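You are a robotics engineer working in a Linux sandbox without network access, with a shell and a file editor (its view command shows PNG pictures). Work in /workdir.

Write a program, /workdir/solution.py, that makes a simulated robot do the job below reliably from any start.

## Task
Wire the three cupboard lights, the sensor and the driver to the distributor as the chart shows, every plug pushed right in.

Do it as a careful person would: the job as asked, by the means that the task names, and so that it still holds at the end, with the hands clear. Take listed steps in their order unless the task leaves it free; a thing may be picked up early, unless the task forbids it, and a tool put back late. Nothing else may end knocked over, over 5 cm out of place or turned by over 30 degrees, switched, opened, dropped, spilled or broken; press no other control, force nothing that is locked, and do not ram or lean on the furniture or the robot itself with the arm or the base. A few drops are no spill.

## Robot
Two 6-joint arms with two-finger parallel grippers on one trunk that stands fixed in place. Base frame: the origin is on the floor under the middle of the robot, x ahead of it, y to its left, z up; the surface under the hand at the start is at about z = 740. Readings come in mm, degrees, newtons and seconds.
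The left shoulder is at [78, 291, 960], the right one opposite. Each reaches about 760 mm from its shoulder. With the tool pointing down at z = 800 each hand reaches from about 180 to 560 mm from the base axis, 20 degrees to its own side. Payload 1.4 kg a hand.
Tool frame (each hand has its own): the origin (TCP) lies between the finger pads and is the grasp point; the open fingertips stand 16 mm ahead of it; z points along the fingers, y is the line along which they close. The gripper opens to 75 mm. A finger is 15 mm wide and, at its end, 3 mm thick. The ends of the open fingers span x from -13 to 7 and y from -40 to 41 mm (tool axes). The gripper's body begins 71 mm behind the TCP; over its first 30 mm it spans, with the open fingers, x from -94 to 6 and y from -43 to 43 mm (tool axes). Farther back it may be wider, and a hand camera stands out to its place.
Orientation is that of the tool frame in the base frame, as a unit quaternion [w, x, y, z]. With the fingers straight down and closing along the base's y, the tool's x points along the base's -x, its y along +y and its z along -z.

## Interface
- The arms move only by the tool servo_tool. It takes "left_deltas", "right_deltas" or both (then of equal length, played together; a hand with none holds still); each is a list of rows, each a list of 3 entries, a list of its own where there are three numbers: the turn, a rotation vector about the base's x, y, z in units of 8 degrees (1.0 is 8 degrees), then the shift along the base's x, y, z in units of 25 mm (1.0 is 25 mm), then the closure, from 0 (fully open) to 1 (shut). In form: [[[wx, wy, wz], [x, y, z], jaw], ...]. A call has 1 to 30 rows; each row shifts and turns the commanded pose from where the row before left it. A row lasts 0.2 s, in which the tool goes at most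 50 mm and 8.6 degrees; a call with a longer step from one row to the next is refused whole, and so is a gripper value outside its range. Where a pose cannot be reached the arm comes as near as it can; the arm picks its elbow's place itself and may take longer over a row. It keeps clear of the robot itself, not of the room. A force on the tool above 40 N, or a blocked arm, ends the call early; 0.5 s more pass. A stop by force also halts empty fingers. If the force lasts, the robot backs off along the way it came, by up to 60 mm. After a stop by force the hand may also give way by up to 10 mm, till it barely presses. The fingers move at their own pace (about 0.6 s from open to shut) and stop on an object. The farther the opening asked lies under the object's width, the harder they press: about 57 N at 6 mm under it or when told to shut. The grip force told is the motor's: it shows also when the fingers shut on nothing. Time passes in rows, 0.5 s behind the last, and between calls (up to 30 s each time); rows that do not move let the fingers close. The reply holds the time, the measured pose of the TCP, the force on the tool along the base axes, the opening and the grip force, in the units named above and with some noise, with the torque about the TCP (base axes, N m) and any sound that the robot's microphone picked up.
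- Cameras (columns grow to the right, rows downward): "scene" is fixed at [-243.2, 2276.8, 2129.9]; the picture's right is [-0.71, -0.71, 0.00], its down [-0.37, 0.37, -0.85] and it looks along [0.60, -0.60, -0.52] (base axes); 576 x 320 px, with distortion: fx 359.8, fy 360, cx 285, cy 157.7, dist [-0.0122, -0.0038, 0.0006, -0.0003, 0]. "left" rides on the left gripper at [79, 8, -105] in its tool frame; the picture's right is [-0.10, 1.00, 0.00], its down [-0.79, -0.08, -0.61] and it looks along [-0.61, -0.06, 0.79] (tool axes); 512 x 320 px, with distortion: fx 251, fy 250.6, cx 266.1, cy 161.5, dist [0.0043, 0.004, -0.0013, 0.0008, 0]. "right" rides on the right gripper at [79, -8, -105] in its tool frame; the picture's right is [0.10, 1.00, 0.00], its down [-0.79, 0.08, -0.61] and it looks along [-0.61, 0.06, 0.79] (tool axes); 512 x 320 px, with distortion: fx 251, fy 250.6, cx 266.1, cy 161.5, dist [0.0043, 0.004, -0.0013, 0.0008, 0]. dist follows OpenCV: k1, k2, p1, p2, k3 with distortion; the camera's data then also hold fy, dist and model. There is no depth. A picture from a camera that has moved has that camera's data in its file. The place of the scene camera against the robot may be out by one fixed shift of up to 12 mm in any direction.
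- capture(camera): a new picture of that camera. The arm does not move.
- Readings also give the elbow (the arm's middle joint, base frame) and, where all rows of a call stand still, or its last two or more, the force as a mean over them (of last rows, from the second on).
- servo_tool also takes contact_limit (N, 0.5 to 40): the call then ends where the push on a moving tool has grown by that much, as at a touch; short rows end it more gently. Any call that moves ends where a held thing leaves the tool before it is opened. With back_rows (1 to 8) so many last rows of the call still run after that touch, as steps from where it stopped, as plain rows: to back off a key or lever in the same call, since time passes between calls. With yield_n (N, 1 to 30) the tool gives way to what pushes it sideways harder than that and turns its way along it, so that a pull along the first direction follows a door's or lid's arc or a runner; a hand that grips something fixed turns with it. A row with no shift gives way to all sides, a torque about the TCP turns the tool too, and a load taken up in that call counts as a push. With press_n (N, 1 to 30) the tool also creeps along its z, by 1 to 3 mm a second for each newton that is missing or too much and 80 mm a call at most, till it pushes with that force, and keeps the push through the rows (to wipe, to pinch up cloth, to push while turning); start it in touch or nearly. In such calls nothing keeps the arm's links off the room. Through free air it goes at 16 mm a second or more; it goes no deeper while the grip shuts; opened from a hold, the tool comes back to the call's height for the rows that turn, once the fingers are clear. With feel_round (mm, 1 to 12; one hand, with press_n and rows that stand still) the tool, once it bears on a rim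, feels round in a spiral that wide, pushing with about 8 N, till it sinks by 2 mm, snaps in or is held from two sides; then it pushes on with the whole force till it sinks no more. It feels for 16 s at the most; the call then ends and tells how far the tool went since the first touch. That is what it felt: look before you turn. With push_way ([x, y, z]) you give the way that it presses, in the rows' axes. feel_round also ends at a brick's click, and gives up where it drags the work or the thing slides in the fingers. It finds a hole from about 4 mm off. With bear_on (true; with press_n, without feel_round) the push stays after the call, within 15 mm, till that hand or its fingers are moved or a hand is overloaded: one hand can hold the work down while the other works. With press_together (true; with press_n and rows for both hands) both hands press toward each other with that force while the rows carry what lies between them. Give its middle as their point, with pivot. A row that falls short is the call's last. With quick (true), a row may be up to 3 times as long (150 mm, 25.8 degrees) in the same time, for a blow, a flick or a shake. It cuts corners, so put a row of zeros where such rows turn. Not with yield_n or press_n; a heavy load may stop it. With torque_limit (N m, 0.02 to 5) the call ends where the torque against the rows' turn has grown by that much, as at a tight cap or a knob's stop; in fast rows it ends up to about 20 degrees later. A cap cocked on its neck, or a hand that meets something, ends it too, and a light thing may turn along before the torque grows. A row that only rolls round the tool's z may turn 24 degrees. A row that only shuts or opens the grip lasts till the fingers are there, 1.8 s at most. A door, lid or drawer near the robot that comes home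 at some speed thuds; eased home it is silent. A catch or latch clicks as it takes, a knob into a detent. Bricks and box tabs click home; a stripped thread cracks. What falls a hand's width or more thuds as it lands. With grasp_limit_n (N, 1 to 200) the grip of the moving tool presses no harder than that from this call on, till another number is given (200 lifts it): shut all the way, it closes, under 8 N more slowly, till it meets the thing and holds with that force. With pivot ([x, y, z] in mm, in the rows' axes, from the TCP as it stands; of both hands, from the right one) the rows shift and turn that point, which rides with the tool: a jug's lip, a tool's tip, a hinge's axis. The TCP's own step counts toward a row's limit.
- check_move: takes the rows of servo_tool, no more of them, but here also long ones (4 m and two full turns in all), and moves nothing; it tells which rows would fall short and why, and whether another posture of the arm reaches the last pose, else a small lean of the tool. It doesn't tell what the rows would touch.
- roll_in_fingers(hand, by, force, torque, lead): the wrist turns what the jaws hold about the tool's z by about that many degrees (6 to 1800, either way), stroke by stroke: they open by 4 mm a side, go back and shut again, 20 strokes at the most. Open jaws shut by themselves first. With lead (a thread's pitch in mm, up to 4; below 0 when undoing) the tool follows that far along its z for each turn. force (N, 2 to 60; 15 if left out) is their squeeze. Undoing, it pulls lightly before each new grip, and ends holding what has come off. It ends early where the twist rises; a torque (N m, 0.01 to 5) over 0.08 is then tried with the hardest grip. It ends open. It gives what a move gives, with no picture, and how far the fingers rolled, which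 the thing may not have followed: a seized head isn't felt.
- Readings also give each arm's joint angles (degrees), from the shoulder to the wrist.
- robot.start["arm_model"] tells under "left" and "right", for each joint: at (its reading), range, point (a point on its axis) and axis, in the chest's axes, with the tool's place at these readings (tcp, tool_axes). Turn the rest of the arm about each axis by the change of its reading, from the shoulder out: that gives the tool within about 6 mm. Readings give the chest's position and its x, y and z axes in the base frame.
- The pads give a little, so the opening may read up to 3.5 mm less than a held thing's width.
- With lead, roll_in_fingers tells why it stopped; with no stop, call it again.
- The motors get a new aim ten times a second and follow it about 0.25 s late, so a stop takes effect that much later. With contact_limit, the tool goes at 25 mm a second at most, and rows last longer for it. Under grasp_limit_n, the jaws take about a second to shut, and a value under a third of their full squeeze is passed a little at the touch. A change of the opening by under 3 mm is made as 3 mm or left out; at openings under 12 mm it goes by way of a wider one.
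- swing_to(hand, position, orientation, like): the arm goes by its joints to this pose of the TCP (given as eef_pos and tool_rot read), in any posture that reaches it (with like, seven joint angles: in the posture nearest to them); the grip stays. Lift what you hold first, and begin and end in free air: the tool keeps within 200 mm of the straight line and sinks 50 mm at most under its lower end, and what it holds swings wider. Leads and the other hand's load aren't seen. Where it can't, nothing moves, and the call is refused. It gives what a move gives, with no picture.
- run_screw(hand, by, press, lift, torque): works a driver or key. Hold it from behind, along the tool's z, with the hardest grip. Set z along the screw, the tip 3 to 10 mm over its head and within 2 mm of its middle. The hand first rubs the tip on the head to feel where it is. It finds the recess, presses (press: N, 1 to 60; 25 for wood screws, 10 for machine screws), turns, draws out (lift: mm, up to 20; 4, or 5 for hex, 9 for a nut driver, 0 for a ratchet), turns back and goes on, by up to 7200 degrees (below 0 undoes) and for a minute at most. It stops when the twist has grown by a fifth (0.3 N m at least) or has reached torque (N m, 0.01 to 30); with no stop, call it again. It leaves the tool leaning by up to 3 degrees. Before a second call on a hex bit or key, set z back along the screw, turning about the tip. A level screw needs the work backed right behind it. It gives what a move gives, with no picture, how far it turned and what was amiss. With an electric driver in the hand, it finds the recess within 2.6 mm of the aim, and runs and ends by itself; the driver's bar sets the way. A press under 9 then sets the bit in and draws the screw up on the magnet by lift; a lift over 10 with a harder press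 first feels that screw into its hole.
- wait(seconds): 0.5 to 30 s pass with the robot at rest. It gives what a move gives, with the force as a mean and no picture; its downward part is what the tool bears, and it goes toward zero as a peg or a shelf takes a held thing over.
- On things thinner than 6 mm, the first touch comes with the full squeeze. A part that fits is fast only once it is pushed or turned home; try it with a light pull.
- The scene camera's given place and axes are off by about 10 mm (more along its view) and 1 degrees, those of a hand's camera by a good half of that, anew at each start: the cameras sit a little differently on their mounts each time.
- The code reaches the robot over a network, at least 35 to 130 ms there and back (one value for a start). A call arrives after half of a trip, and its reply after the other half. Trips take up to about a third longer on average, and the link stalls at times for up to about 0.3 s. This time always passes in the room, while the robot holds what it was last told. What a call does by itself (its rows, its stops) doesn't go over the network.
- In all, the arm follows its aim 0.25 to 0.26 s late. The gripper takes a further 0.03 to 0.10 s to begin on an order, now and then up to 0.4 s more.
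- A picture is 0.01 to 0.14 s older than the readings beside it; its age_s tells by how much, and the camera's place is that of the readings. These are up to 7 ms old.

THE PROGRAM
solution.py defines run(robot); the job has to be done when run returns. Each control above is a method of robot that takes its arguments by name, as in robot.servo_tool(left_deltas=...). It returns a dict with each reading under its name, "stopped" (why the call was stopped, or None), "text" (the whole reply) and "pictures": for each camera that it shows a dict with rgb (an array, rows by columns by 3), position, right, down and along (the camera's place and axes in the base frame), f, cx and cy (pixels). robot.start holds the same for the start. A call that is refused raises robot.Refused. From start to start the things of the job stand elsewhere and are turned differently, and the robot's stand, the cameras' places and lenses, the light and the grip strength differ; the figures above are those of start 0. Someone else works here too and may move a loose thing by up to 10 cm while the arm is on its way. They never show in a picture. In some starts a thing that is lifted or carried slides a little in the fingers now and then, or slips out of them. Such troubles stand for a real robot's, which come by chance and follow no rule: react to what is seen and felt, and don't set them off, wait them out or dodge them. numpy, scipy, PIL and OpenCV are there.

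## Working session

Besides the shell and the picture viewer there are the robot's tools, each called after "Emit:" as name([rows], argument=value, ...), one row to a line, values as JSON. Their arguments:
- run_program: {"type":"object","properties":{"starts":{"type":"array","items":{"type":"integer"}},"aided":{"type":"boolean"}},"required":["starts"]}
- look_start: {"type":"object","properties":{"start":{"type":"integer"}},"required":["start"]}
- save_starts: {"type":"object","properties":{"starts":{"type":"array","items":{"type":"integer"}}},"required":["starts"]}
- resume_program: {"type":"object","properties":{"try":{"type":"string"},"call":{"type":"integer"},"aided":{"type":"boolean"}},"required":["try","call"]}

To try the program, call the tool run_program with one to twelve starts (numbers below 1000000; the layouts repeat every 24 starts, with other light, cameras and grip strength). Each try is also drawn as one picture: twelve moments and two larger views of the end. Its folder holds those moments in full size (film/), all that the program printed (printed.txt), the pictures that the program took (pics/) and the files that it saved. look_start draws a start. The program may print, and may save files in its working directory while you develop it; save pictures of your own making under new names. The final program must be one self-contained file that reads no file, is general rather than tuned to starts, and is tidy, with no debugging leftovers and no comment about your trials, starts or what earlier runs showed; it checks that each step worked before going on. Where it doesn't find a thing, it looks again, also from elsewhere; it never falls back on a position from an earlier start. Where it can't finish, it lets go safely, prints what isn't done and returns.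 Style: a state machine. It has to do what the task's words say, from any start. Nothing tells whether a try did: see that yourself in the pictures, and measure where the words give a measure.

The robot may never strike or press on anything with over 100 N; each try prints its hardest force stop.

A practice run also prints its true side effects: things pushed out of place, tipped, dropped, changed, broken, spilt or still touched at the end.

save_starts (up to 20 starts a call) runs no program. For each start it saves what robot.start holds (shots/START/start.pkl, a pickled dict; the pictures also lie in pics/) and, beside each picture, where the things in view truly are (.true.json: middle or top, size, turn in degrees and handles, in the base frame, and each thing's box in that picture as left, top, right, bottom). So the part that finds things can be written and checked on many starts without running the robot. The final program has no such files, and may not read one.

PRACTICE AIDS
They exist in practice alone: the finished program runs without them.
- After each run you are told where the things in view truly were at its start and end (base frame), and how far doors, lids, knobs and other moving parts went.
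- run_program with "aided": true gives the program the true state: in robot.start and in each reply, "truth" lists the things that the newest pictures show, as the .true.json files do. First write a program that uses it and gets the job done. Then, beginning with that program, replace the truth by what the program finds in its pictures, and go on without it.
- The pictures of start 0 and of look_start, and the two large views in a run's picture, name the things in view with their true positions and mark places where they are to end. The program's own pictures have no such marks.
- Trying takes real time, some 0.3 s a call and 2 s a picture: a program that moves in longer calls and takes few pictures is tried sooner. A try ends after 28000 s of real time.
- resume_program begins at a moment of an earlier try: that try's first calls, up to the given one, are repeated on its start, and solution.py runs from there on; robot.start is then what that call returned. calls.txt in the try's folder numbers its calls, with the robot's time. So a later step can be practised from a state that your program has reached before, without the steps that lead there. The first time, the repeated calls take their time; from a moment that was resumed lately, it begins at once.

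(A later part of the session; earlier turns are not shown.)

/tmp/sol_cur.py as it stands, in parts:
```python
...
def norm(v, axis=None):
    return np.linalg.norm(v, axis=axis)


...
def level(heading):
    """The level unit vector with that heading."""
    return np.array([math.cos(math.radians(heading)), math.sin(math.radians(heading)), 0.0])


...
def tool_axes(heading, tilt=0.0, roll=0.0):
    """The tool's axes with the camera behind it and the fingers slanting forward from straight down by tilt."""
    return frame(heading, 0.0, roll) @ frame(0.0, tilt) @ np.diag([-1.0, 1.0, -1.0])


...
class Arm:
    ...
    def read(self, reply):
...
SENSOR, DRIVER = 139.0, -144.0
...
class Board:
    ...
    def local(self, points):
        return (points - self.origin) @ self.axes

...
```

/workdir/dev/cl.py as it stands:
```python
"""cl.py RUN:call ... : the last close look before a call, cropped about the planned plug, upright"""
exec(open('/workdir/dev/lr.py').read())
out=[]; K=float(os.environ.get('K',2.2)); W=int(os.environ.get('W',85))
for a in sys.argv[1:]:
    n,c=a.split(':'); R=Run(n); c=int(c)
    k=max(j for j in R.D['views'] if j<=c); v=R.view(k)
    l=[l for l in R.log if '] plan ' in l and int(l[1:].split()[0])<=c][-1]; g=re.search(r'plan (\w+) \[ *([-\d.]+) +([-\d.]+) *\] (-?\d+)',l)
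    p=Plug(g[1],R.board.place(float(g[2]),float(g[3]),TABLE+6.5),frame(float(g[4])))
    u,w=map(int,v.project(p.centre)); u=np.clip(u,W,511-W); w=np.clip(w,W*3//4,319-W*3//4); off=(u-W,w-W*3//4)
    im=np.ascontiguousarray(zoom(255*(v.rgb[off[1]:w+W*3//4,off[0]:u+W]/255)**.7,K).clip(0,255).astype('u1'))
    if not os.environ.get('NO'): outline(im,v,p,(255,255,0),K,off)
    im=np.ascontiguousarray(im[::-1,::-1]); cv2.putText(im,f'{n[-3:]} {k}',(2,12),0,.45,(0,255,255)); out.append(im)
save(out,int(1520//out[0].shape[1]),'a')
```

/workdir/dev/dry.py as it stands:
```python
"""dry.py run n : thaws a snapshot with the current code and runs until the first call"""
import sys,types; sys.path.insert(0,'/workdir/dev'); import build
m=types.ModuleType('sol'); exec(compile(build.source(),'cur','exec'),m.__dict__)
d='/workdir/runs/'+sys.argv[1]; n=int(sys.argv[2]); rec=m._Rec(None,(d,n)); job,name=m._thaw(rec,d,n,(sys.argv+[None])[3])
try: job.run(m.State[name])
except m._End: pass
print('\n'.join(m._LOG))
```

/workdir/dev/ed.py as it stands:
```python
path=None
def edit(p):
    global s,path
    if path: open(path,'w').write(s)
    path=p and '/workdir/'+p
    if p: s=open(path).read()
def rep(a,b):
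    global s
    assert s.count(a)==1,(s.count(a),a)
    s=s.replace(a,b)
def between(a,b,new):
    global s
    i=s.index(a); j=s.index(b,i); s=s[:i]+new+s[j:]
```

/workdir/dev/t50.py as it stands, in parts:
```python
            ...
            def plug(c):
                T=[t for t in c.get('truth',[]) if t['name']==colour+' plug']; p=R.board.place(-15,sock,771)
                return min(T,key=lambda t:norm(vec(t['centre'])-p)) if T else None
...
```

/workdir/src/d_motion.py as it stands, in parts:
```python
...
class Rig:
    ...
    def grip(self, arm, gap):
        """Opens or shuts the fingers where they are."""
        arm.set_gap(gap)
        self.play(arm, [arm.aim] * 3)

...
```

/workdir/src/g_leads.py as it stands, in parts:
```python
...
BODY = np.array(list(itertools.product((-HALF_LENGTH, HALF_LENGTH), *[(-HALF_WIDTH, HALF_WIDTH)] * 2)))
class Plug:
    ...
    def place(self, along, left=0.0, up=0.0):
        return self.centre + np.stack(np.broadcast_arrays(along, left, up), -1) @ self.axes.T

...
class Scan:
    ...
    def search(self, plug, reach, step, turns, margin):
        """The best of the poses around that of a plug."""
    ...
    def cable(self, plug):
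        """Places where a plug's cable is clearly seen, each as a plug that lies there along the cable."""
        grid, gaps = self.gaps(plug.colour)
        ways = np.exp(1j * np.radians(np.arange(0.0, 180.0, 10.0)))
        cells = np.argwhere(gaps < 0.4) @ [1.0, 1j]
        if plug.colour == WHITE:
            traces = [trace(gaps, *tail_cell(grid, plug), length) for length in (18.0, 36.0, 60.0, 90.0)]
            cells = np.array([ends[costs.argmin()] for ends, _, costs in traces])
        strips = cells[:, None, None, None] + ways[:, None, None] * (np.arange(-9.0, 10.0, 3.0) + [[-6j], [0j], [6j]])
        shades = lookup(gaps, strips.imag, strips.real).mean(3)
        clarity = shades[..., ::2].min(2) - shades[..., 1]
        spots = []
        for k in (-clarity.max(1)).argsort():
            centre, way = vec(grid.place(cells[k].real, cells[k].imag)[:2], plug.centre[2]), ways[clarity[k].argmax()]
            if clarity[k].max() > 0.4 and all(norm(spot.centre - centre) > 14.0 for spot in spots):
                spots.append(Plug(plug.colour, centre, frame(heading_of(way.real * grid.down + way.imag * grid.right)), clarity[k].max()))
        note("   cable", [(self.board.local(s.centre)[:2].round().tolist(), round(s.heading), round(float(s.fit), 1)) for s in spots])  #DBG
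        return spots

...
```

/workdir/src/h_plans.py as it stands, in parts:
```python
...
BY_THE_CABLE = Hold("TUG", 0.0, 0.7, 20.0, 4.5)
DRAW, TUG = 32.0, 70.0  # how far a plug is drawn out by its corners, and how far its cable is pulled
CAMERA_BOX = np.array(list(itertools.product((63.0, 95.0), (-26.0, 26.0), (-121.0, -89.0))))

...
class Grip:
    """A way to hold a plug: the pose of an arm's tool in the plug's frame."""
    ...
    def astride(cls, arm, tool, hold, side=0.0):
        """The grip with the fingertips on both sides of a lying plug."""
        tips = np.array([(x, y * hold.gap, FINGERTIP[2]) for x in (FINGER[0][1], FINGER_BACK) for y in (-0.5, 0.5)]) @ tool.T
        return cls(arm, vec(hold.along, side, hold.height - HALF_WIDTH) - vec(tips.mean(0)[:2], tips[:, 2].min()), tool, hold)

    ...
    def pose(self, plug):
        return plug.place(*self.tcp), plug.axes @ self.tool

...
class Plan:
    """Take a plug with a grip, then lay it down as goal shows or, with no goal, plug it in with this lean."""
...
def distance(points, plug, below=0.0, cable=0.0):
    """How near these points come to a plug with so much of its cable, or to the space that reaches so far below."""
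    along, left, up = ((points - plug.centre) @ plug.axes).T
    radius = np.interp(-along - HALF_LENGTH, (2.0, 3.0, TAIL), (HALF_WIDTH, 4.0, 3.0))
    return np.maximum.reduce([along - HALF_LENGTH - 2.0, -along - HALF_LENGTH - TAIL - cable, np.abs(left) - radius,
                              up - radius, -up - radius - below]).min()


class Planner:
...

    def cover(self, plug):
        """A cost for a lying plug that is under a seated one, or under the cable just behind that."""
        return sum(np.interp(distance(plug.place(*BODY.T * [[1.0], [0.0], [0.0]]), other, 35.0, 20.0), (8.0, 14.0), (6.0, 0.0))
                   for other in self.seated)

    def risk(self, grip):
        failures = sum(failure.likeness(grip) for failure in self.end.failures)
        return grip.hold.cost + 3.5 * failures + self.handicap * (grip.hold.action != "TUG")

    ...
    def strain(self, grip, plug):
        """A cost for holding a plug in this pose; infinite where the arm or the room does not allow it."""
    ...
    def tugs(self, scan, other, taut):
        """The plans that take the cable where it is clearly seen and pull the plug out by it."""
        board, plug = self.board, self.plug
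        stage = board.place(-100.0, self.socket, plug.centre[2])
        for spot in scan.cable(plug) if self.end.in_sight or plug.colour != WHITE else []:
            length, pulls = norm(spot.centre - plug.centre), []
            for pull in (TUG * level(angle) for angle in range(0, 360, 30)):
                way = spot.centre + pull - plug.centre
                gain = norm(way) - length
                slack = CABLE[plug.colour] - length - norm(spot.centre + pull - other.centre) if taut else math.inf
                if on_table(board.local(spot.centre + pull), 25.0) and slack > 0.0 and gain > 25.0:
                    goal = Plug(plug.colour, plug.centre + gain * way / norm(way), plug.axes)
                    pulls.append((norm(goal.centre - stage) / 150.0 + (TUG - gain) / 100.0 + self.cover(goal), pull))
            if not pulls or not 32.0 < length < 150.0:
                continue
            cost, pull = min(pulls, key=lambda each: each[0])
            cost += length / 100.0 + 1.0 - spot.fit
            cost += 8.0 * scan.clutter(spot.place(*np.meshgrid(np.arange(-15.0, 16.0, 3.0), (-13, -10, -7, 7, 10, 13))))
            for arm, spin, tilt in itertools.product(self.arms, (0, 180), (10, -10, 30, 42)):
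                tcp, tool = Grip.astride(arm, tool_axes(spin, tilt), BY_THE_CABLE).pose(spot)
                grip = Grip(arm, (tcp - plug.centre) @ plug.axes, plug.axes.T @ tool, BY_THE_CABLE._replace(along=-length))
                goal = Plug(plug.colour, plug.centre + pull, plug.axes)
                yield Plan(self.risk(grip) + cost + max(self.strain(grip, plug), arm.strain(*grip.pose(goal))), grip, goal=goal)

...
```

```bash
cd /workdir; grep "red\|TROUBLE\|halt" runs/032_start212/log.txt | grep -v "cable \[" | cut -c1-180 | uniq -f2 | tail -50; ls runs/032_start212/film
```

```text
[89 120s] scan red 1 [([-163.0, -223.0], 136, 1.6, 1.3)]
[198 308s] TROUBLE PICK something lies under the fingers
[217 332s] scan red 1 [([-164.0, -222.0], 135, 1.7, 1.6)]
[229 350s] TROUBLE PICK something lies under the fingers
[248 374s] scan red 1 [([-162.0, -222.0], 140, 1.5, 1.3)]
[262 403s]    halt 4 16 [-0.6 -0.6  0. ]
[299 463s] scan red 1 [([-166.0, 29.0], -180, 1.7, 1.6)]
[299 463s] plan red [-166.   29.] -180 to -80.0 left cost 3.1 z [ 0.17 -0.   -0.98] rev PICK along -3 roll 0.0 goal ([-66.0, -110.0], 25)
[303 474s] plan red [-167.   27.] -179 to -80.0 left cost 4.4 z [-0.17  0.   -0.98] rev PICK along -3 roll 0.0 goal ([-86.0, -110.0], 71)
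[332 524s] scan red 1 [([-106.0, -117.0], 127, 1.8, 0.9)]
[431 684s] scan red 1 [([-106.0, -118.0], 126, 1.8, 0.6)]
[465 741s] scan red 1 [([-106.0, -117.0], 128, 1.8, 0.9)]
[511 816s] scan red 1 [([-106.0, -118.0], 127, 1.8, 0.9)]
[557 887s] scan red 1 [([-108.0, -116.0], 138, 1.7, 0.9)]
[611 966s] scan red 1 [([-107.0, -116.0], 136, 1.7, 0.9)]
[659 1038s] scan red 1 [([-107.0, -117.0], 138, 1.7, 0.9)]
[659 1038s] plan red [-107. -117.] 138 to -80.0 right cost 1.0 z [ 0.44  0.   -0.9 ]  PICK along -3 roll 0 goal None
[662 1047s] plan red [-106. -116.] 136 to -80.0 right cost 0.8 z [ 0.44  0.   -0.9 ]  PICK along -3 roll 0 goal None
[711 1137s]   stopped: stopped in row 13 (right hand): the arm was blocked; the commanded pose is now the measured one
[712 1141s]   stopped: stopped in row 17 (right hand): the arm was blocked; the commanded pose is now the measured one
[723 1154s] in socket red -80.0 3.0 0.78
[763 1224s] in socket red -80.0 5.0 0.79
[765 1226s] in socket red -80.0 4.0 0.64
[767 1229s] in socket red -80.0 4.0 0.86
00_0s.png
01_38s.png
02_91s.png
03_134s.png
04_198s.png
05_279s.png
06_433s.png
07_598s.png
08_737s.png
09_864s.png
10_1070s.png
11_1235s.png
```

View /workdir/runs/032_start212/film.png

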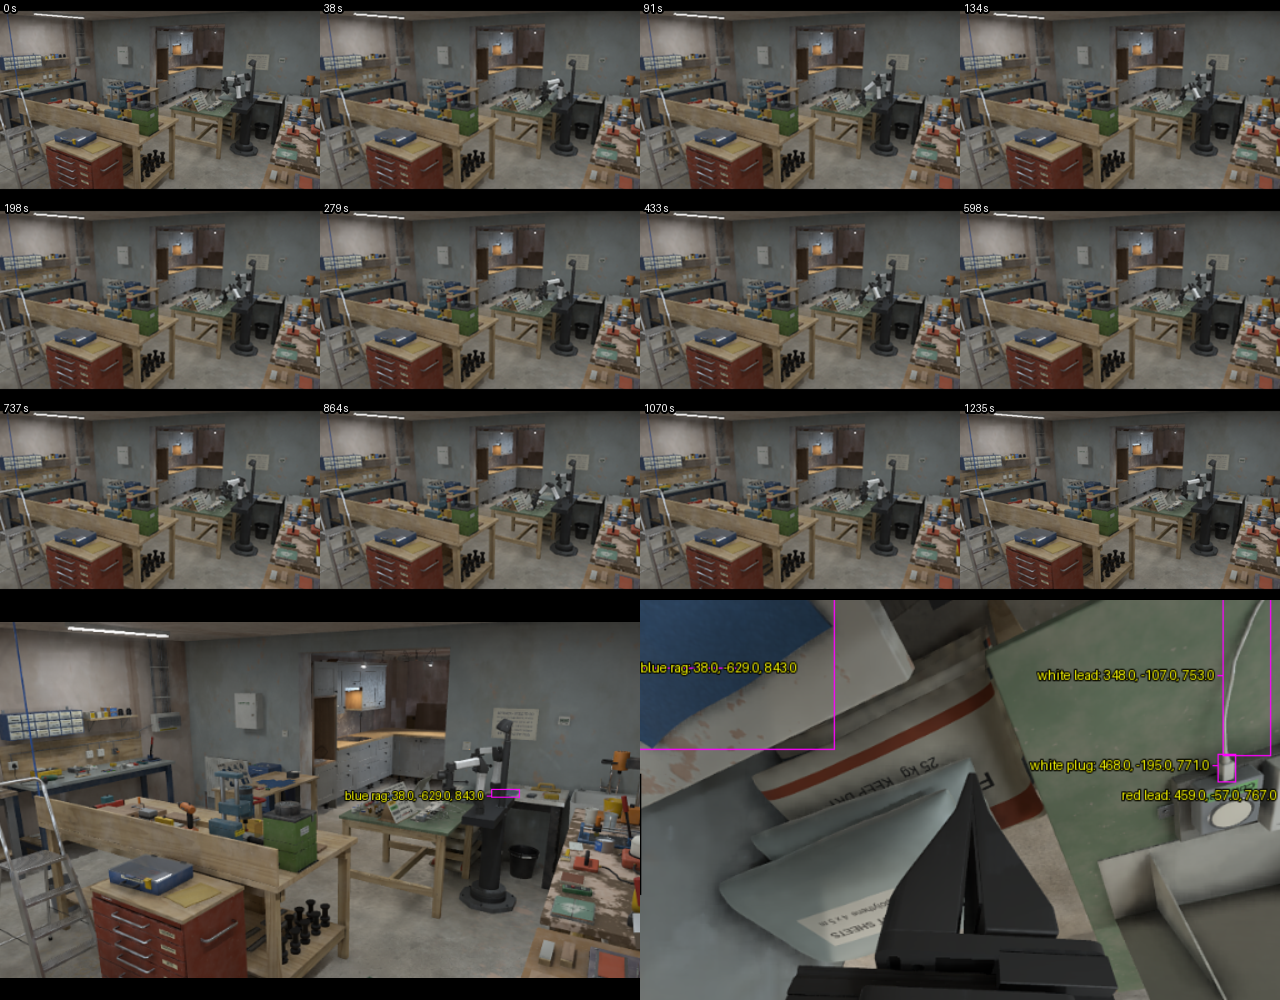

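```bash
cd /workdir && sed -n '/^\[659 /,$p' runs/032_start212/log.txt | grep -v "settle\|shove\|margin\|scan " | cut -c1-150 | head -70; G=0.7 python3 dev/pic.py 032_start212 0.8 3 262-300 2>&1 | tail -2; cp view/a.png view/b.png; G=0.7 python3 dev/pic.py 032_start212 0.8 3 660-730
```

```text
[659 1038s] == CHOOSE
[659 1038s] plan red [-107. -117.] 138 to -80.0 right cost 1.0 z [ 0.44  0.   -0.9 ]  PICK along -3 roll 0 goal None
[659 1038s] == INSPECT
[662 1047s] inspect [(array([-0.31, -1.01,  0.  ]), -1.5, 1.75, 0.69)]
[662 1047s] plan red [-106. -116.] 136 to -80.0 right cost 0.8 z [ 0.44  0.   -0.9 ]  PICK along -3 roll 0 goal None
[662 1047s] == PICK
[667 1054s] down [-0.54  0.23  0.32] [-0.1 -0.6  1.2]
[668 1056s] shut [-0.95 -0.1  -0.25] [-0.02  0.18 -0.32] 12.2 [2.1 0.9 2.1]
[669 1058s] == GAUGE
[673 1066s] in hand 7.0 1.61 -1.0 1.63 11.9 | -10.512638636889816 0.0 13.483114810683638 -0.8978601936688072 0.0 0.44028067482574346 0.0 1.0 0.0 -0.44
[673 1066s] == INSERT
[675 1070s] offsets [(16.0, array([-0.9,  1. ]))]
[679 1075s] probe [0.0, 1.2] (0.0, 0)
[681 1079s]   push 1.5 [10.56  2.04 -3.3 ] [-5.2 -1.8  0.7] 
[682 1080s]   push 4 [10.39  2.55 -7.74] [ 0.4  1.5 -0.2] 
[684 1082s]   eased [10.26  2.72 -8.14] [-0.1  0.1  1. ] 11.9 
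[685 1084s]   pull 0.0 [-16.12  -0.83  -1.7 ] [2.3 2.3 0.1]
[685 1084s] == GAUGE
[689 1091s] in hand 1.0 0.94 -1.5 1.63 11.9 | -10.512638636889816 0.0 13.483114810683638 -0.8978601936688072 0.0 0.44028067482574346 0.0 1.0 0.0 -0.44
[689 1091s] == INSERT
[691 1095s] offsets [(16.0, array([-1. ,  0.9]))]
[701 1106s] probe [0.0, 3.8] (0.0, 0)
[703 1110s]   push 1.5 [10.03 -0.71 -1.54] [-5.7 -1.4  1.7] 
[704 1111s]   push 4 [ 8.51 -0.72 -1.8 ] [-3.3  0.7  1.7] 
[705 1112s]   push 7 [ 8.46 -0.89 -1.84] [-9.8 -1.1  1.3] 
[706 1116s]   push 10 [ 6.93 -1.07 -1.48] [-15.5  -2.2   0.6] 
[707 1120s]   push 10.0 [ 5.78 -0.91 -1.35] [-15.1  -2.8   1.8] 
[708 1124s]   push 10.0 [ 4.66 -1.04 -1.97] [-15.8  -2.6   1.4] 
[709 1129s]   push 10.0 [ 4.16 -1.05 -2.31] [-15.8  -3.7   0.4] 
[710 1134s]   push 10.0 [ 3.64 -0.93 -2.23] [-16.   -1.9   1.9] 
[711 1137s]   stopped: stopped in row 13 (right hand): the arm was blocked; the commanded pose is now the measured one
[711 1137s]   push 10.0 [ 2.73 -1.81 -3.13] [-2.4 -1.8 -3.5] 
[712 1141s]   stopped: stopped in row 17 (right hand): the arm was blocked; the commanded pose is now the measured one
[714 1142s]   eased [ 3.71 -0.52 -3.57] [-0.8 -0.1  1.7] 11.9 
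[715 1144s]   pull 0.0 [-1.06  0.81 -0.16] [ 6.9  2.9 -4.7]
[716 1146s]   pull 5.0 [-3.97  0.37 -0.07] [ 3.7 -1.7 -3.4]
[717 1147s]   pull 9.0 [-4.95  0.5  -0.33] [11.6  0.5 -2. ]
[718 1149s]   pull 13.0 [-6.97  0.52 -0.77] [15.8  2.7  0. ]
[721 1153s] == VERIFY
[723 1154s] in socket red -80.0 3.0 0.78
[723 1154s] == RESEAT
[728 1162s] down [-0.53  1.45  2.38] [-1.5 -0.9  1.4]
[730 1164s] shut [-0.3  -0.04  0.7 ] [-0.17 -0.36 -0.06] 12.2 [-2.6 -2.7  3. ]
[732 1166s]   push 1.5 [ 3.23 -0.11  0.28] [-3.4 -2.4  0.7] 
[733 1168s]   push 4 [ 3.35 -0.56 -0.21] [-3.2 -0.3 -0.2] 
[734 1169s]   push 7 [ 3.43 -0.62  0.26] [-7.8 -1.4 -2.7] 
[735 1172s]   push 10 [ 3.31 -1.16  0.27] [-13.1  -2.7  -0.1] 
[736 1176s]   push 10.0 [ 2.86 -1.03  0.31] [-12.5  -2.    0.2] 
[737 1181s]   push 10.0 [ 2.16 -1.23  0.29] [-12.2  -1.4  -1.2] 
[738 1185s]   push 10.0 [ 1.96 -1.26  0.34] [-13.2  -2.9  -0.9] 
[739 1190s]   push 10.0 [ 1.81 -1.17  0.23] [-11.8  -1.5   0.3] 
[740 1196s]   push 10.0 [ 1.47 -1.27  0.32] [-13.5  -2.6  -2.2] snap
[742 1198s]   eased [ 0.88 -0.19  0.5 ] [-3.9 -1.6  0.1] 11.9 snap
[744 1201s] == VERIFY
[747 1207s] in socket white 297.0 -2.0 0.97
[749 1208s] in socket white 213.0 -0.5 0.97
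[751 1210s] in socket black 139.0 -0.5 0.96
[753 1211s] in socket black 80.0 0.0 0.97
[755 1213s] in socket white 48.0 1.0 0.97
[758 1215s] in socket white -16.0 -0.5 0.91
[761 1223s] in socket white -48.0 0.0 0.96
[763 1224s] in socket red -80.0 5.0 0.79
[765 1226s] in socket red -80.0 4.0 0.64
[767 1229s] in socket red -80.0 4.0 0.86
[770 1232s] in socket white -223.0 1.0 0.97
[770 1232s] == FINISH
[771 1235s] cpu 69.886886343 peak MB 338
```

View /workdir/view/a.png

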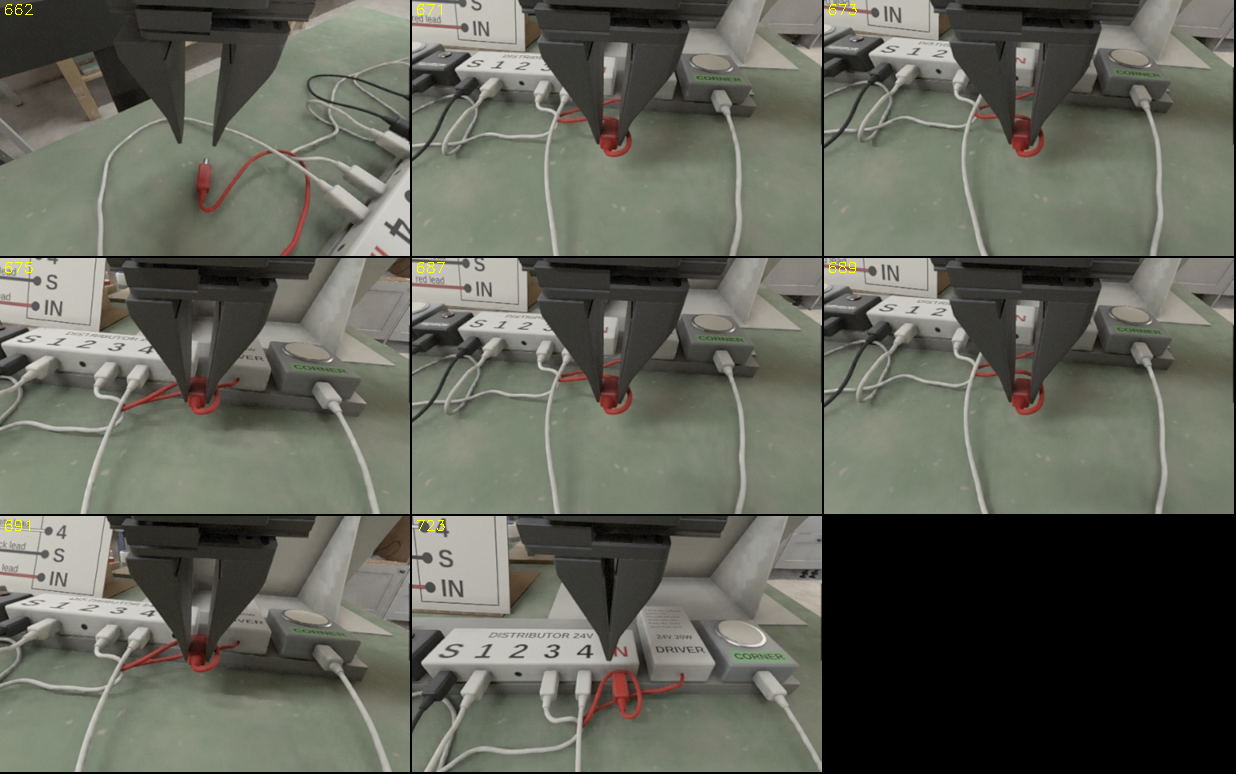

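```bash
cd /workdir && sed -n '/^\[182 /,/^\[332 /p' runs/032_start212/log.txt | grep "plan\|==\|halt\|TROUBLE\|shut" | cut -c1-150 | tr '\n' ';' | sed 's/;\[[0-9]* [0-9]*s\] ==/ >/g' | tr ';' '\n'; python3 dev/cl.py 2>/dev/null; G=0.7 python3 dev/pic.py 032_start212 0.8 3 186-197 219-228 249-280 300-312
```

```text
[182 280s] plan white [ -14. -154.] -71 to -16.0 right cost 4.6 z [ 0.    0.64 -0.77]  DRAW along 0 roll 0.0 goal ([-44.0, -164.0], -71) > DRAW
[187 289s] shut [-0.3  -0.02  0.59] [ 0.16 -0.27  0.3 ] 26.2 [-1.4 -1.8  3.6] > CHOOSE
[190 295s] plan white [ -44. -164.] -71 to -16.0 right cost 0.5 z [ 0.44  0.   -0.9 ]  PICK along -3 roll 0 goal None > INSPECT
[193 300s] plan white [ -43. -163.] -74 to -16.0 right cost 0.5 z [ 0.44  0.   -0.9 ]  PICK along -3 roll 0 goal None > PICK
[198 308s] TROUBLE PICK something lies under the fingers > RECOVER > SCAN > CHOOSE
[217 332s] plan white [ -42. -163.] -76 to -16.0 left cost 2.7 z [ 0.56  0.   -0.83]  PICK along -7 roll 0 goal None > INSPECT
[220 339s] plan white [ -43. -164.] -67 to -16.0 left cost 2.6 z [ 0.56  0.   -0.83]  PICK along -7 roll 0 goal None > PICK
[229 350s] TROUBLE PICK something lies under the fingers > RECOVER > SCAN > CHOOSE
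[248 374s] plan white [ -41. -164.] -78 to -16.0 left cost 4.6 z [ 0.56  0.   -0.83]  PICK along 2 roll 0 goal None > INSPECT
[252 385s] plan white [ -41. -163.] -76 to -16.0 left cost 4.5 z [ 0.56  0.   -0.83]  PICK along 2 roll 0 goal None > PICK
[260 396s] shut [1.95 1.98 0.85] [-0.62 -0.6  -0.11] 11.9 [ 2.  -2.5  1.5] > GAUGE
[262 403s]    halt 4 16 [-0.6 -0.6  0. ] > INSERT > SCAN > CHOOSE
[299 463s] plan red [-166.   29.] -180 to -80.0 left cost 3.1 z [ 0.17 -0.   -0.98] rev PICK along -3 roll 0.0 goal ([-66.0, -110.0], 25) > INSPECT
[303 474s] plan red [-167.   27.] -179 to -80.0 left cost 4.4 z [-0.17  0.   -0.98] rev PICK along -3 roll 0.0 goal ([-86.0, -110.0], 71) > PICK
[310 484s] shut [0.19 0.51 1.08] [-0.44 -0.34  0.27] 17.0 [ 1.1 -1.7  0. ] > LAY > SCAN
```

View /workdir/view/a.png

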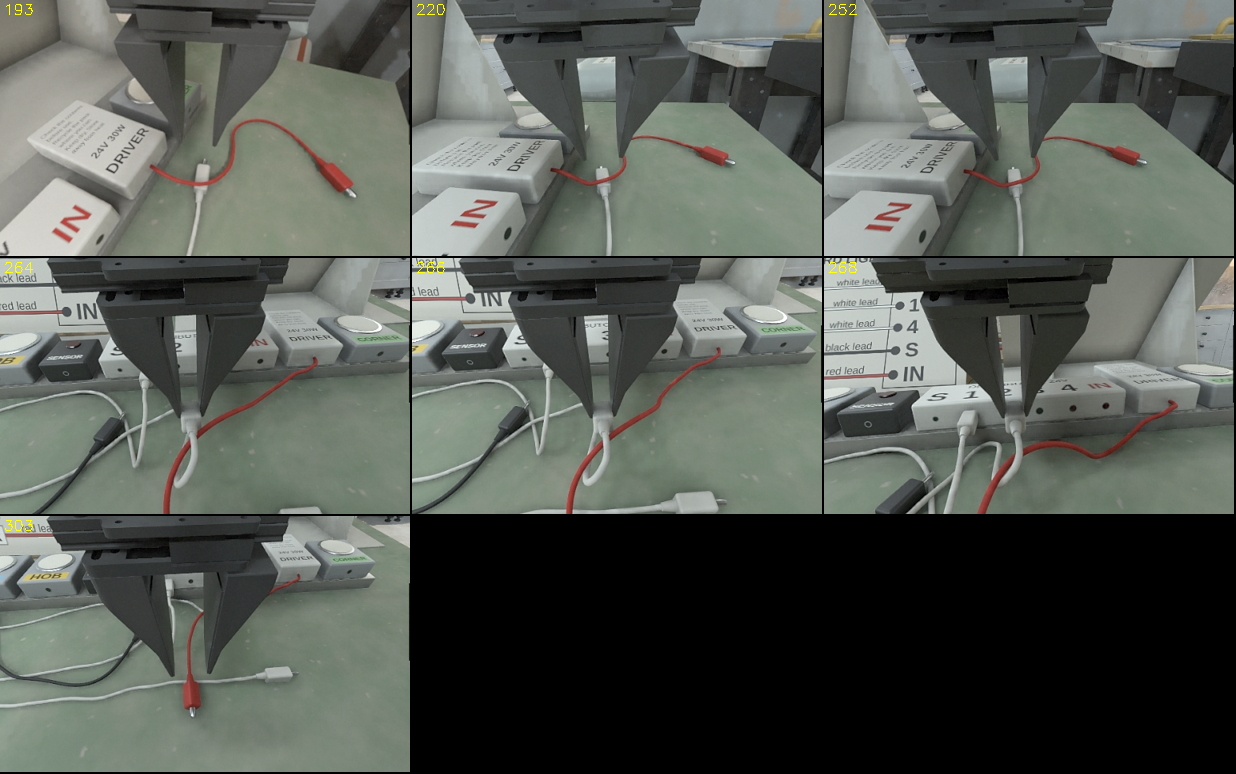

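```bash
cd /workdir && cat > dev/sq.sh <<'E'
#!/bin/bash
# sq.sh RUN from to [pattern]: plans and states in short
awk -v a=$2 -v b=$3 '{n=substr($1,2)+0} n>=a && n<=b' runs/$1/log.txt | grep "plan\|==\|halt\|TROUBLE\|eased\|OUT${4:+\|$4}" | sed 's/ z \[[^]]*\]//; s/ along / a/; s/ roll / r/; s/ goal None//; s/ cost / c/; s/  */ /g' | cut -c1-150 | tr '\n' ';' | sed 's/;\[[0-9]* [0-9]*s\] ==/ >/g' | tr ';' '\n'
E
chmod +x dev/sq.sh; dev/sq.sh 032_start196 80 1000 | grep "red\|TROUBLE\|halt\|TUG\|DRAW\|-2[0-9][0-9]\.\]"; grep "in socket red" runs/032_start*/log.txt | cut -d' ' -f1,5- | tr '\n' ';'
```

```text
[121 181s] plan white [ -86. -226.] -100 to 48.0 right c1.3 PICK a-3 r0 > INSPECT
[123 187s] plan white [ -85. -225.] -98 to 48.0 right c1.2 PICK a-3 r0 > PICK > GAUGE > INSERT
[219 346s] plan red [-173. -25.] -149 to -80.0 right c4.9 rev PICK a-3 r0.0 goal ([-46.0, -110.0], 101) > INSPECT
[222 356s] plan red [-176. -26.] -150 to -80.0 right c4.8 rev PICK a-3 r0.0 goal ([-46.0, -110.0], 100) > PICK > LAY > SCAN > CHOOSE
[303 498s] plan white [-186. -246.] -47 to -223.0 right c0.3 PICK a-3 r0 > INSPECT
[306 506s] plan white [-186. -246.] -45 to -223.0 right c0.3 PICK a-3 r0 > PICK > GAUGE > INSERT
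[611 973s] plan red [-42. -90.] 90 to -80.0 right c0.3 PICK a-3 r0 > INSPECT
[613 978s] plan red [ -36. -102.] -114 to -80.0 right c8.2 rev PICK a-3 r0.0 goal ([-184.0, 40.0], 136) > PICK
[618 997s] TROUBLE PICK something lies under the fingers > RECOVER > SCAN > CHOOSE
[637 1020s] plan red [-41. -91.] 88 to -80.0 right c2.3 PICK a-7 r0 > INSPECT
[640 1029s] plan red [ -42. -104.] -75 to -80.0 right c4.3 PICK a-7 r0.0 goal ([-82.0, -124.0], -75) > PICK > LAY > CHOOSE
[651 1054s] plan red [ -76. -116.] -74 to -80.0 right c0.4 PICK a-3 r0 > INSPECT
[659 1064s] TROUBLE INSPECT the red plug is not where it was > RECOVER > SCAN > CHOOSE
[677 1086s] plan red [-76. -81.] 75 to -80.0 right c3.4 PICK a-7 r0 > INSPECT
[680 1094s] plan red [-74. -98.] -86 to -80.0 left c3.6 PICK a-7 r0 > PICK > GAUGE > INSERT
[717 1154s] TROUBLE GAUGE it hangs askew in the fingers > RECOVER > SCAN > CHOOSE
[741 1191s] plan red [-167. -26.] 166 to -80.0 left c1.5 rev PICK a-3 r0.0 goal ([-144.0, 15.0], 116) > INSPECT
[745 1202s] plan red [-168. -25.] 165 to -80.0 left c1.4 rev PICK a-3 r0.0 goal ([-143.0, 15.0], 115) > PICK > LAY > CHOOSE
[757 1223s] plan red [-143. 12.] 115 to -80.0 right c0.3 PICK a-3 r0 > INSPECT
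[765 1240s] TROUBLE INSPECT the red plug is not where it was > RECOVER > SCAN > CHOOSE
[784 1262s] plan red [-158. -16.] 152 to -80.0 left c3.9 rev PICK a-7 r0.0 goal ([-147.0, 19.0], 132) > INSPECT
[787 1270s] plan red [-156. -17.] 140 to -80.0 right c4.1 PICK a2 r0 > PICK > GAUGE > INSERT
[812 1316s] TROUBLE INSERT the plug does not go home > RECOVER > SCAN > CHOOSE
[836 1350s] plan red [-74. -92.] 36 to -80.0 right c0.2 PICK a-3 r0 > INSPECT
[839 1358s] plan red [-74. -91.] 28 to -80.0 right c0.2 PICK a-3 r0 > PICK > GAUGE > INSERT
runs/032_start193/log.txt:[636 red -80.0 0.5 0.98;runs/032_start194/log.txt:[764 red -80.0 0.5 0.98;runs/032_start195/log.txt:[637 red -80.0 0.0 0.96;runs/032_start196/log.txt:[888 red -80.0 -0.5 0.56;runs/032_start196/log.txt:[890 red -80.0 0.0 0.55;runs/032_start196/log.txt:[892 red -80.0 -0.5 0.7;runs/032_start198/log.txt:[760 red -80.0 0.5 0.96;runs/032_start199/log.txt:[671 red -80.0 -0.5 0.97;runs/032_start206/log.txt:[705 red -80.0 0.0 0.97;runs/032_start207/log.txt:[632 red -80.0 0.0 0.98;runs/032_start209/log.txt:[714 red -80.0 0.5 0.97;runs/032_start211/log.txt:[624 red -80.0 -1.0 0.98;runs/032_start212/log.txt:[723 red -80.0 3.0 0.78;runs/032_start212/log.txt:[763 red -80.0 5.0 0.79;runs/032_start212/log.txt:[765 red -80.0 4.0 0.64;runs/032_start212/log.txt:[767 red -80.0 4.0 0.86;
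```

```bash
cd /workdir && G=0.7 python3 dev/pic.py 032_start196 0.6 4 123 222 613 640 653-659 680 717 745 787 839 888
```

```text
(no output)
```

View /workdir/view/a.png

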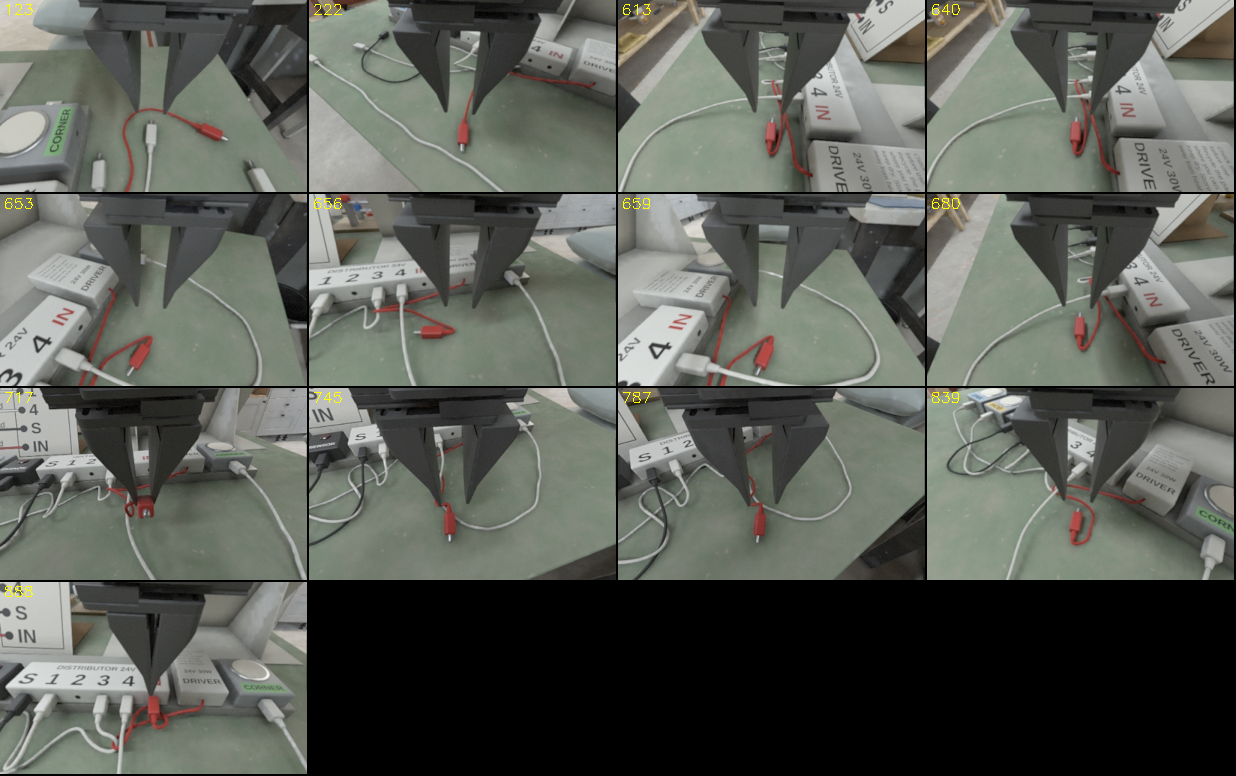

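```bash
cd /workdir && python3 - <<'E'
import glob,re
best={}
for f in sorted(glob.glob('runs/0[23]*_start*/log.txt')):
    t=open(f).read()
    if not t.startswith('[0 '): continue
    s=int(re.search(r'start(\d+)',f).group(1))%24
    m=[re.search(r'scan %s \d (.*)'%c,t) for c in ('white','black','red')]
    if all(m): best[s]=(f.split('/')[1],[eval(x.group(1)) for x in m])
for s in sorted(best):
    n,(w,b,r)=best[s]
    print(s,n,'W',[(int(p[0][0]),int(p[0][1]),p[1]) for p in w[:6] if p[0][1]<-105],'B',[(int(p[0][0]),int(p[0][1]),p[1]) for p in b[:2] if p[0][1]<-105],'R',[(int(p[0][0]),int(p[0][1]),p[1]) for p in r[:1]])
E
```

```text
0 030_start144 W [(-104, -242, -89), (-225, -173, -97), (-70, -131, -85)] B [] R [(-189, -252, 138)]
1 032_start193 W [(-216, -176, -74), (-104, -144, -92), (-179, -120, -90)] B [] R [(-177, -254, 148)]
2 032_start194 W [(-122, -132, -89)] B [] R [(-133, -227, 147)]
3 032_start195 W [(-110, -120, -90), (-207, -130, -94), (-159, -121, -93)] B [] R [(-171, -251, 145)]
4 032_start196 W [(-86, -226, -100), (-199, -164, -89), (-26, -184, -85)] B [(-80, -130, -109)] R [(-165, -227, 138)]
5 025_start101 W [(-208, -162, -96), (-85, -220, -89)] B [] R [(-154, -271, 142)]
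6 032_start198 W [(-116, -113, -93), (-128, -184, -83)] B [(-76, -140, -103)] R [(-132, -283, 150)]
7 032_start199 W [(-219, -224, -89), (-89, -172, -98), (-199, -160, -94)] B [] R [(-153, -235, 136)]
8 028_start128 W [(-99, -217, -100), (-93, -121, -79)] B [] R [(-167, -227, 136)]
9 025_start105 W [(-211, -237, -100)] B [] R [(-148, -218, 140)]
10 030_start154 W [(-199, -124, -92), (-157, -162, -93)] B [] R [(-146, -273, 140)]
11 032_start203 W [(-89, -151, -135), (-21, -114, -135)] B [] R [(-130, -261, 103)]
12 028_start132 W [(-208, -161, -98)] B [] R [(-124, -258, 135)]
13 030_start157 W [(-207, -135, -93), (-27, -226, -93)] B [] R [(-160, -270, 138)]
14 032_start206 W [(-81, -220, -76), (-77, -133, -86)] B [] R [(-161, -235, 148)]
15 032_start207 W [(-201, -148, -96), (-97, -145, -86)] B [] R [(-141, -216, 140)]
16 030_start160 W [(-186, -139, -86), (-16, -184, -78)] B [] R [(-134, -228, 143)]
17 032_start209 W [(-103, -200, -75), (-147, -163, -84)] B [] R [(-166, -268, 146)]
18 028_start138 W [(-201, -155, -96), (-71, -139, -92)] B [] R [(-122, -239, 142)]
19 032_start211 W [(-211, -231, -94), (-124, -128, -86), (-72, -129, -84)] B [] R [(-136, -277, 134)]
20 032_start212 W [(-77, -129, -89), (-15, -153, -75)] B [] R [(-163, -223, 136)]
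21 030_start165 W [(-103, -219, -92), (-223, -127, -97), (-176, -164, -94)] B [(-15, -152, -86)] R [(-138, -280, 144)]
22 028_start142 W [(-96, -187, -90), (-169, -176, -96), (-208, -142, -89)] B [] R [(-127, -249, 142)]
23 030_start167 W [(-173, -116, -92), (-31, -204, -85), (-16, -124, -85)] B [] R [(-194, -249, 144)]
```

```bash
cd /workdir && python3 - <<'E'
import glob,re
for f in sorted(glob.glob('runs/0[23]*_start*/log.txt'),key=lambda f:int(re.search(r'start(\d+)',f).group(1))%24):
    t=open(f).read()
    if not t.startswith('[0 ') or int(f[5:8])<25: continue
    s=int(re.search(r'start(\d+)',f).group(1))%24
    p=re.search(r'plan red \[ *(-?\d+)\. +(-?\d+)\.\] (-?\d+)',t); r=re.search(r'scan red \d (.*)',t)
    if p and r and eval(r.group(1)):
        r=eval(r.group(1))[0]; a=tuple(map(int,p.groups()))
        if abs(a[0]-r[0][0])+abs(a[1]-r[0][1])>25: print(s,f.split('/')[1],r[0],r[1],'->',a,'plans',t.count('plan red'))
E
```

```text
4 032_start196 [-165.0, -227.0] 138 -> (-173, -25, -149) plans 16
4 028_start124 [-164.0, -226.0] 140 -> (-104, -25, -178) plans 4
4 030_start148 [-165.0, -225.0] 142 -> (-163, -35, -149) plans 4
4 025_start100 [-165.0, -225.0] 136 -> (-209, -21, -177) plans 4
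13 030_start157 [-160.0, -270.0] 138 -> (-178, -193, 172) plans 4
13 025_start109 [-159.0, -269.0] 138 -> (-178, -194, 170) plans 4
16 030_start160 [-134.0, -228.0] 143 -> (-142, -46, -158) plans 4
16 025_start112 [-134.0, -229.0] 140 -> (-182, -69, -121) plans 4
20 030_start164 [-162.0, -222.0] 136 -> (-105, -231, -126) plans 6
20 032_start212 [-163.0, -223.0] 136 -> (-166, 29, -180) plans 4
20 028_start140 [-164.0, -223.0] 139 -> (-159, 68, 140) plans 6
23 030_start167 [-194.0, -249.0] 144 -> (-152, 25, 154) plans 6
```

```bash
cd /workdir && cat > /tmp/e.py <<'E'
exec(open('/workdir/dev/ed.py').read())
edit('src/h_plans.py')
between('    def cover(self, plug):','    def risk(self, grip):','''    def cover(self, plug):
        """A cost for a lying plug that is under a seated one, or whose lead would pick up the driver's cable."""
        ahead, left = self.board.local(plug.centre)[:2]
        behind = plug.colour != RED and self.socket > DRIVER and ahead > -65.0
        return behind * np.interp(DRIVER - left, (-35.0, -20.0, 80.0), (0.0, 8.0, 12.0)) + sum(
            np.interp(distance(plug.place(BODY[:, 0]), other, 35.0, 20.0), (8.0, 14.0), (6.0, 0.0)) for other in self.seated)

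''')
rep('DRAW, TUG = 32.0, 70.0  # how far a plug is drawn out by its corners, and how far its cable is pulled','DRAW, TUGS = 32.0, (70.0, 120.0)  # how far a plug is drawn out by its corners, and how far its cable is pulled')
rep('''            for pull in (TUG * level(angle) for angle in range(0, 360, 30)):''','''            for pull in (span * level(angle) for span in TUGS for angle in range(0, 360, 30)):''')
rep('pulls.append((norm(goal.centre - stage) / 150.0 + (TUG - gain) / 100.0 + self.cover(goal), pull))','pulls.append((norm(goal.centre - stage) / 150.0 + (norm(pull) - 0.7 * gain) / 100.0 + self.cover(goal), pull))')
rep('not 32.0 < length < 150.0','not 32.0 < length < 190.0')
rep('cost += length / 100.0 + 1.0 - spot.fit','cost += length / 150.0 + 1.0 - spot.fit + self.cover(spot)')
rep('''            for arm, spin, tilt in itertools.product(self.arms, (0, 180), (10, -10, 30, 42)):
                tcp, tool = Grip.astride(arm, tool_axes(spin, tilt), BY_THE_CABLE).pose(spot)''','''            for arm, spin, (tilt, roll) in itertools.product(self.arms, (0, 180), TUG_LEANS):
                tcp, tool = Grip.astride(arm, tool_axes(spin, tilt, roll), BY_THE_CABLE).pose(spot)''')
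rep('''                yield Plan(self.risk(grip) + cost + max(self.strain(grip, plug), arm.strain(*grip.pose(goal))), grip, goal=goal)''','''                strain = max(self.strain(grip, plug), arm.strain(*grip.pose(goal)))
                yield Plan(self.risk(grip) + cost + abs(roll) / 15.0 + strain, grip, goal=goal)''')
rep('CAMERA_BOX =','TUG_LEANS = ((10, 0), (-10, 0), (30, 0), (42, 0), (25, -12), (25, 12))\nCAMERA_BOX =')
edit('src/g_leads.py')
rep('for length in (18.0, 36.0, 60.0, 90.0)]','for length in range(18, 170, 24)]')
edit(None)
E
python3 /tmp/e.py; for r in 032_start196 032_start212 030_start157 030_start160 030_start167 030_start165; do n=$(grep -m1 "plan [wb][a-z]* \[ *-[1-3][0-9]\. *-\(1[3-9]\|2[0-9]\)[0-9]\.\]" runs/$r/log.txt | sed 's/^\[\([0-9]*\) .*/\1/'); echo $r $n; python3 dev/dry.py $r $n CHOOSE | grep "plan\|cable\|TROU" | cut -c1-250; done
```

```text
032_start196 172
[172 266s]    cable [([-43.0, -50.0], -70, 1.0), ([-65.0, -8.0], -60, 0.9), ([-32.0, -96.0], -90, 0.8), ([-34.0, -73.0], -80, 0.8), ([-31.0, -120.0], -90, 0.8), ([-51.0, -28.0], -60, 0.7), ([-28.0, -144.0], -80, 0.6)]
[172 266s] plan white [ -26. -185.] -85 to -16.0 right cost 6.3 z [-0.49752546  0.04968316 -0.8660254 ] rev TUG along -89 roll 0.0 goal ([-86.0, -81.0], -85)
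032_start212 179
[179 274s]    cable [([-35.0, -67.0], -79, 1.0), ([-47.0, -21.0], -69, 0.9), ([-55.0, 1.0], -59, 0.9), ([-38.0, -44.0], -69, 0.9), ([-32.0, -91.0], -79, 0.9), ([-68.0, 22.0], -59, 0.8), ([-25.0, -114.0], -69, 0.7)]
[179 274s] plan white [ -14. -154.] -74 to -16.0 left cost 5.9 z [ 0.49735137 -0.05139663 -0.8660254 ]  TUG along -65 roll 0.0 goal ([-73.0, -49.0], -74)
030_start157 118
[118 182s]    cable [([-24.0, -185.0], -91, 1.0), ([-22.0, -41.0], -91, 0.8), ([-19.0, -65.0], -81, 0.7), ([-23.0, -137.0], -101, 0.7), ([-26.0, -161.0], -91, 0.7), ([-19.0, -113.0], -91, 0.6), ([-20.0, -89.0], -91, 0.6)]
[118 182s] plan white [ -27. -226.] -94 to 48.0 right cost 10.7 z [-0.43308633  0.16293875 -0.88650279] rev TUG along -113 roll 0.0 goal ([-132.0, -167.0], -94)
030_start160 222
[222 332s]    cable [([-54.0, -55.0], -89, 1.0), ([-59.0, -7.0], -79, 1.0), ([-46.0, -126.0], -69, 0.9), ([-51.0, -78.0], -89, 0.9), ([-53.0, -31.0], -79, 0.9), ([-50.0, -102.0], -79, 0.9), ([-37.0, -148.0], -69, 0.5)]
[222 332s] plan white [ -19. -185.] -60 to -16.0 left cost 6.1 z [ 0.47187786 -0.16532176 -0.8660254 ]  TUG along -88 roll 0.0 goal ([-78.0, -80.0], -60)
030_start167 215
[215 336s]    cable [([-40.0, -68.0], -90, 1.0), ([-51.0, -22.0], -80, 1.0), ([-36.0, -116.0], -90, 0.9), ([-43.0, -44.0], -70, 0.9), ([-36.0, -92.0], -80, 0.9), ([-36.0, -140.0], -90, 0.8), ([-32.0, -164.0], -80, 0.6)]
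[215 336s] plan white [ -31. -205.] -85 to -16.0 left cost 6.5 z [ 0.49849653  0.03874547 -0.8660254 ]  TUG along -113 roll 0.0 goal ([-91.0, -101.0], -85)
030_start165 85
[85 115s]    cable [([-61.0, 122.0], -81, 0.8), ([-29.0, -26.0], -91, 0.7), ([-58.0, 81.0], -91, 0.7), ([-30.0, -63.0], -91, 0.7), ([-33.0, -4.0], -71, 0.7), ([-49.0, 36.0], -71, 0.7), ([-30.0, -40.0], -91, 0.7), ([-29.0, -77.0], -81, 0.7), ([-56.0, 
[85 115s] plan black [ -15. -152.] -86 to 80.0 left cost 6.6 z [ 0.64536984  0.17673014 -0.74314483]  TUG along -59 roll 0.0 goal ([-77.0, -48.0], -86)
```

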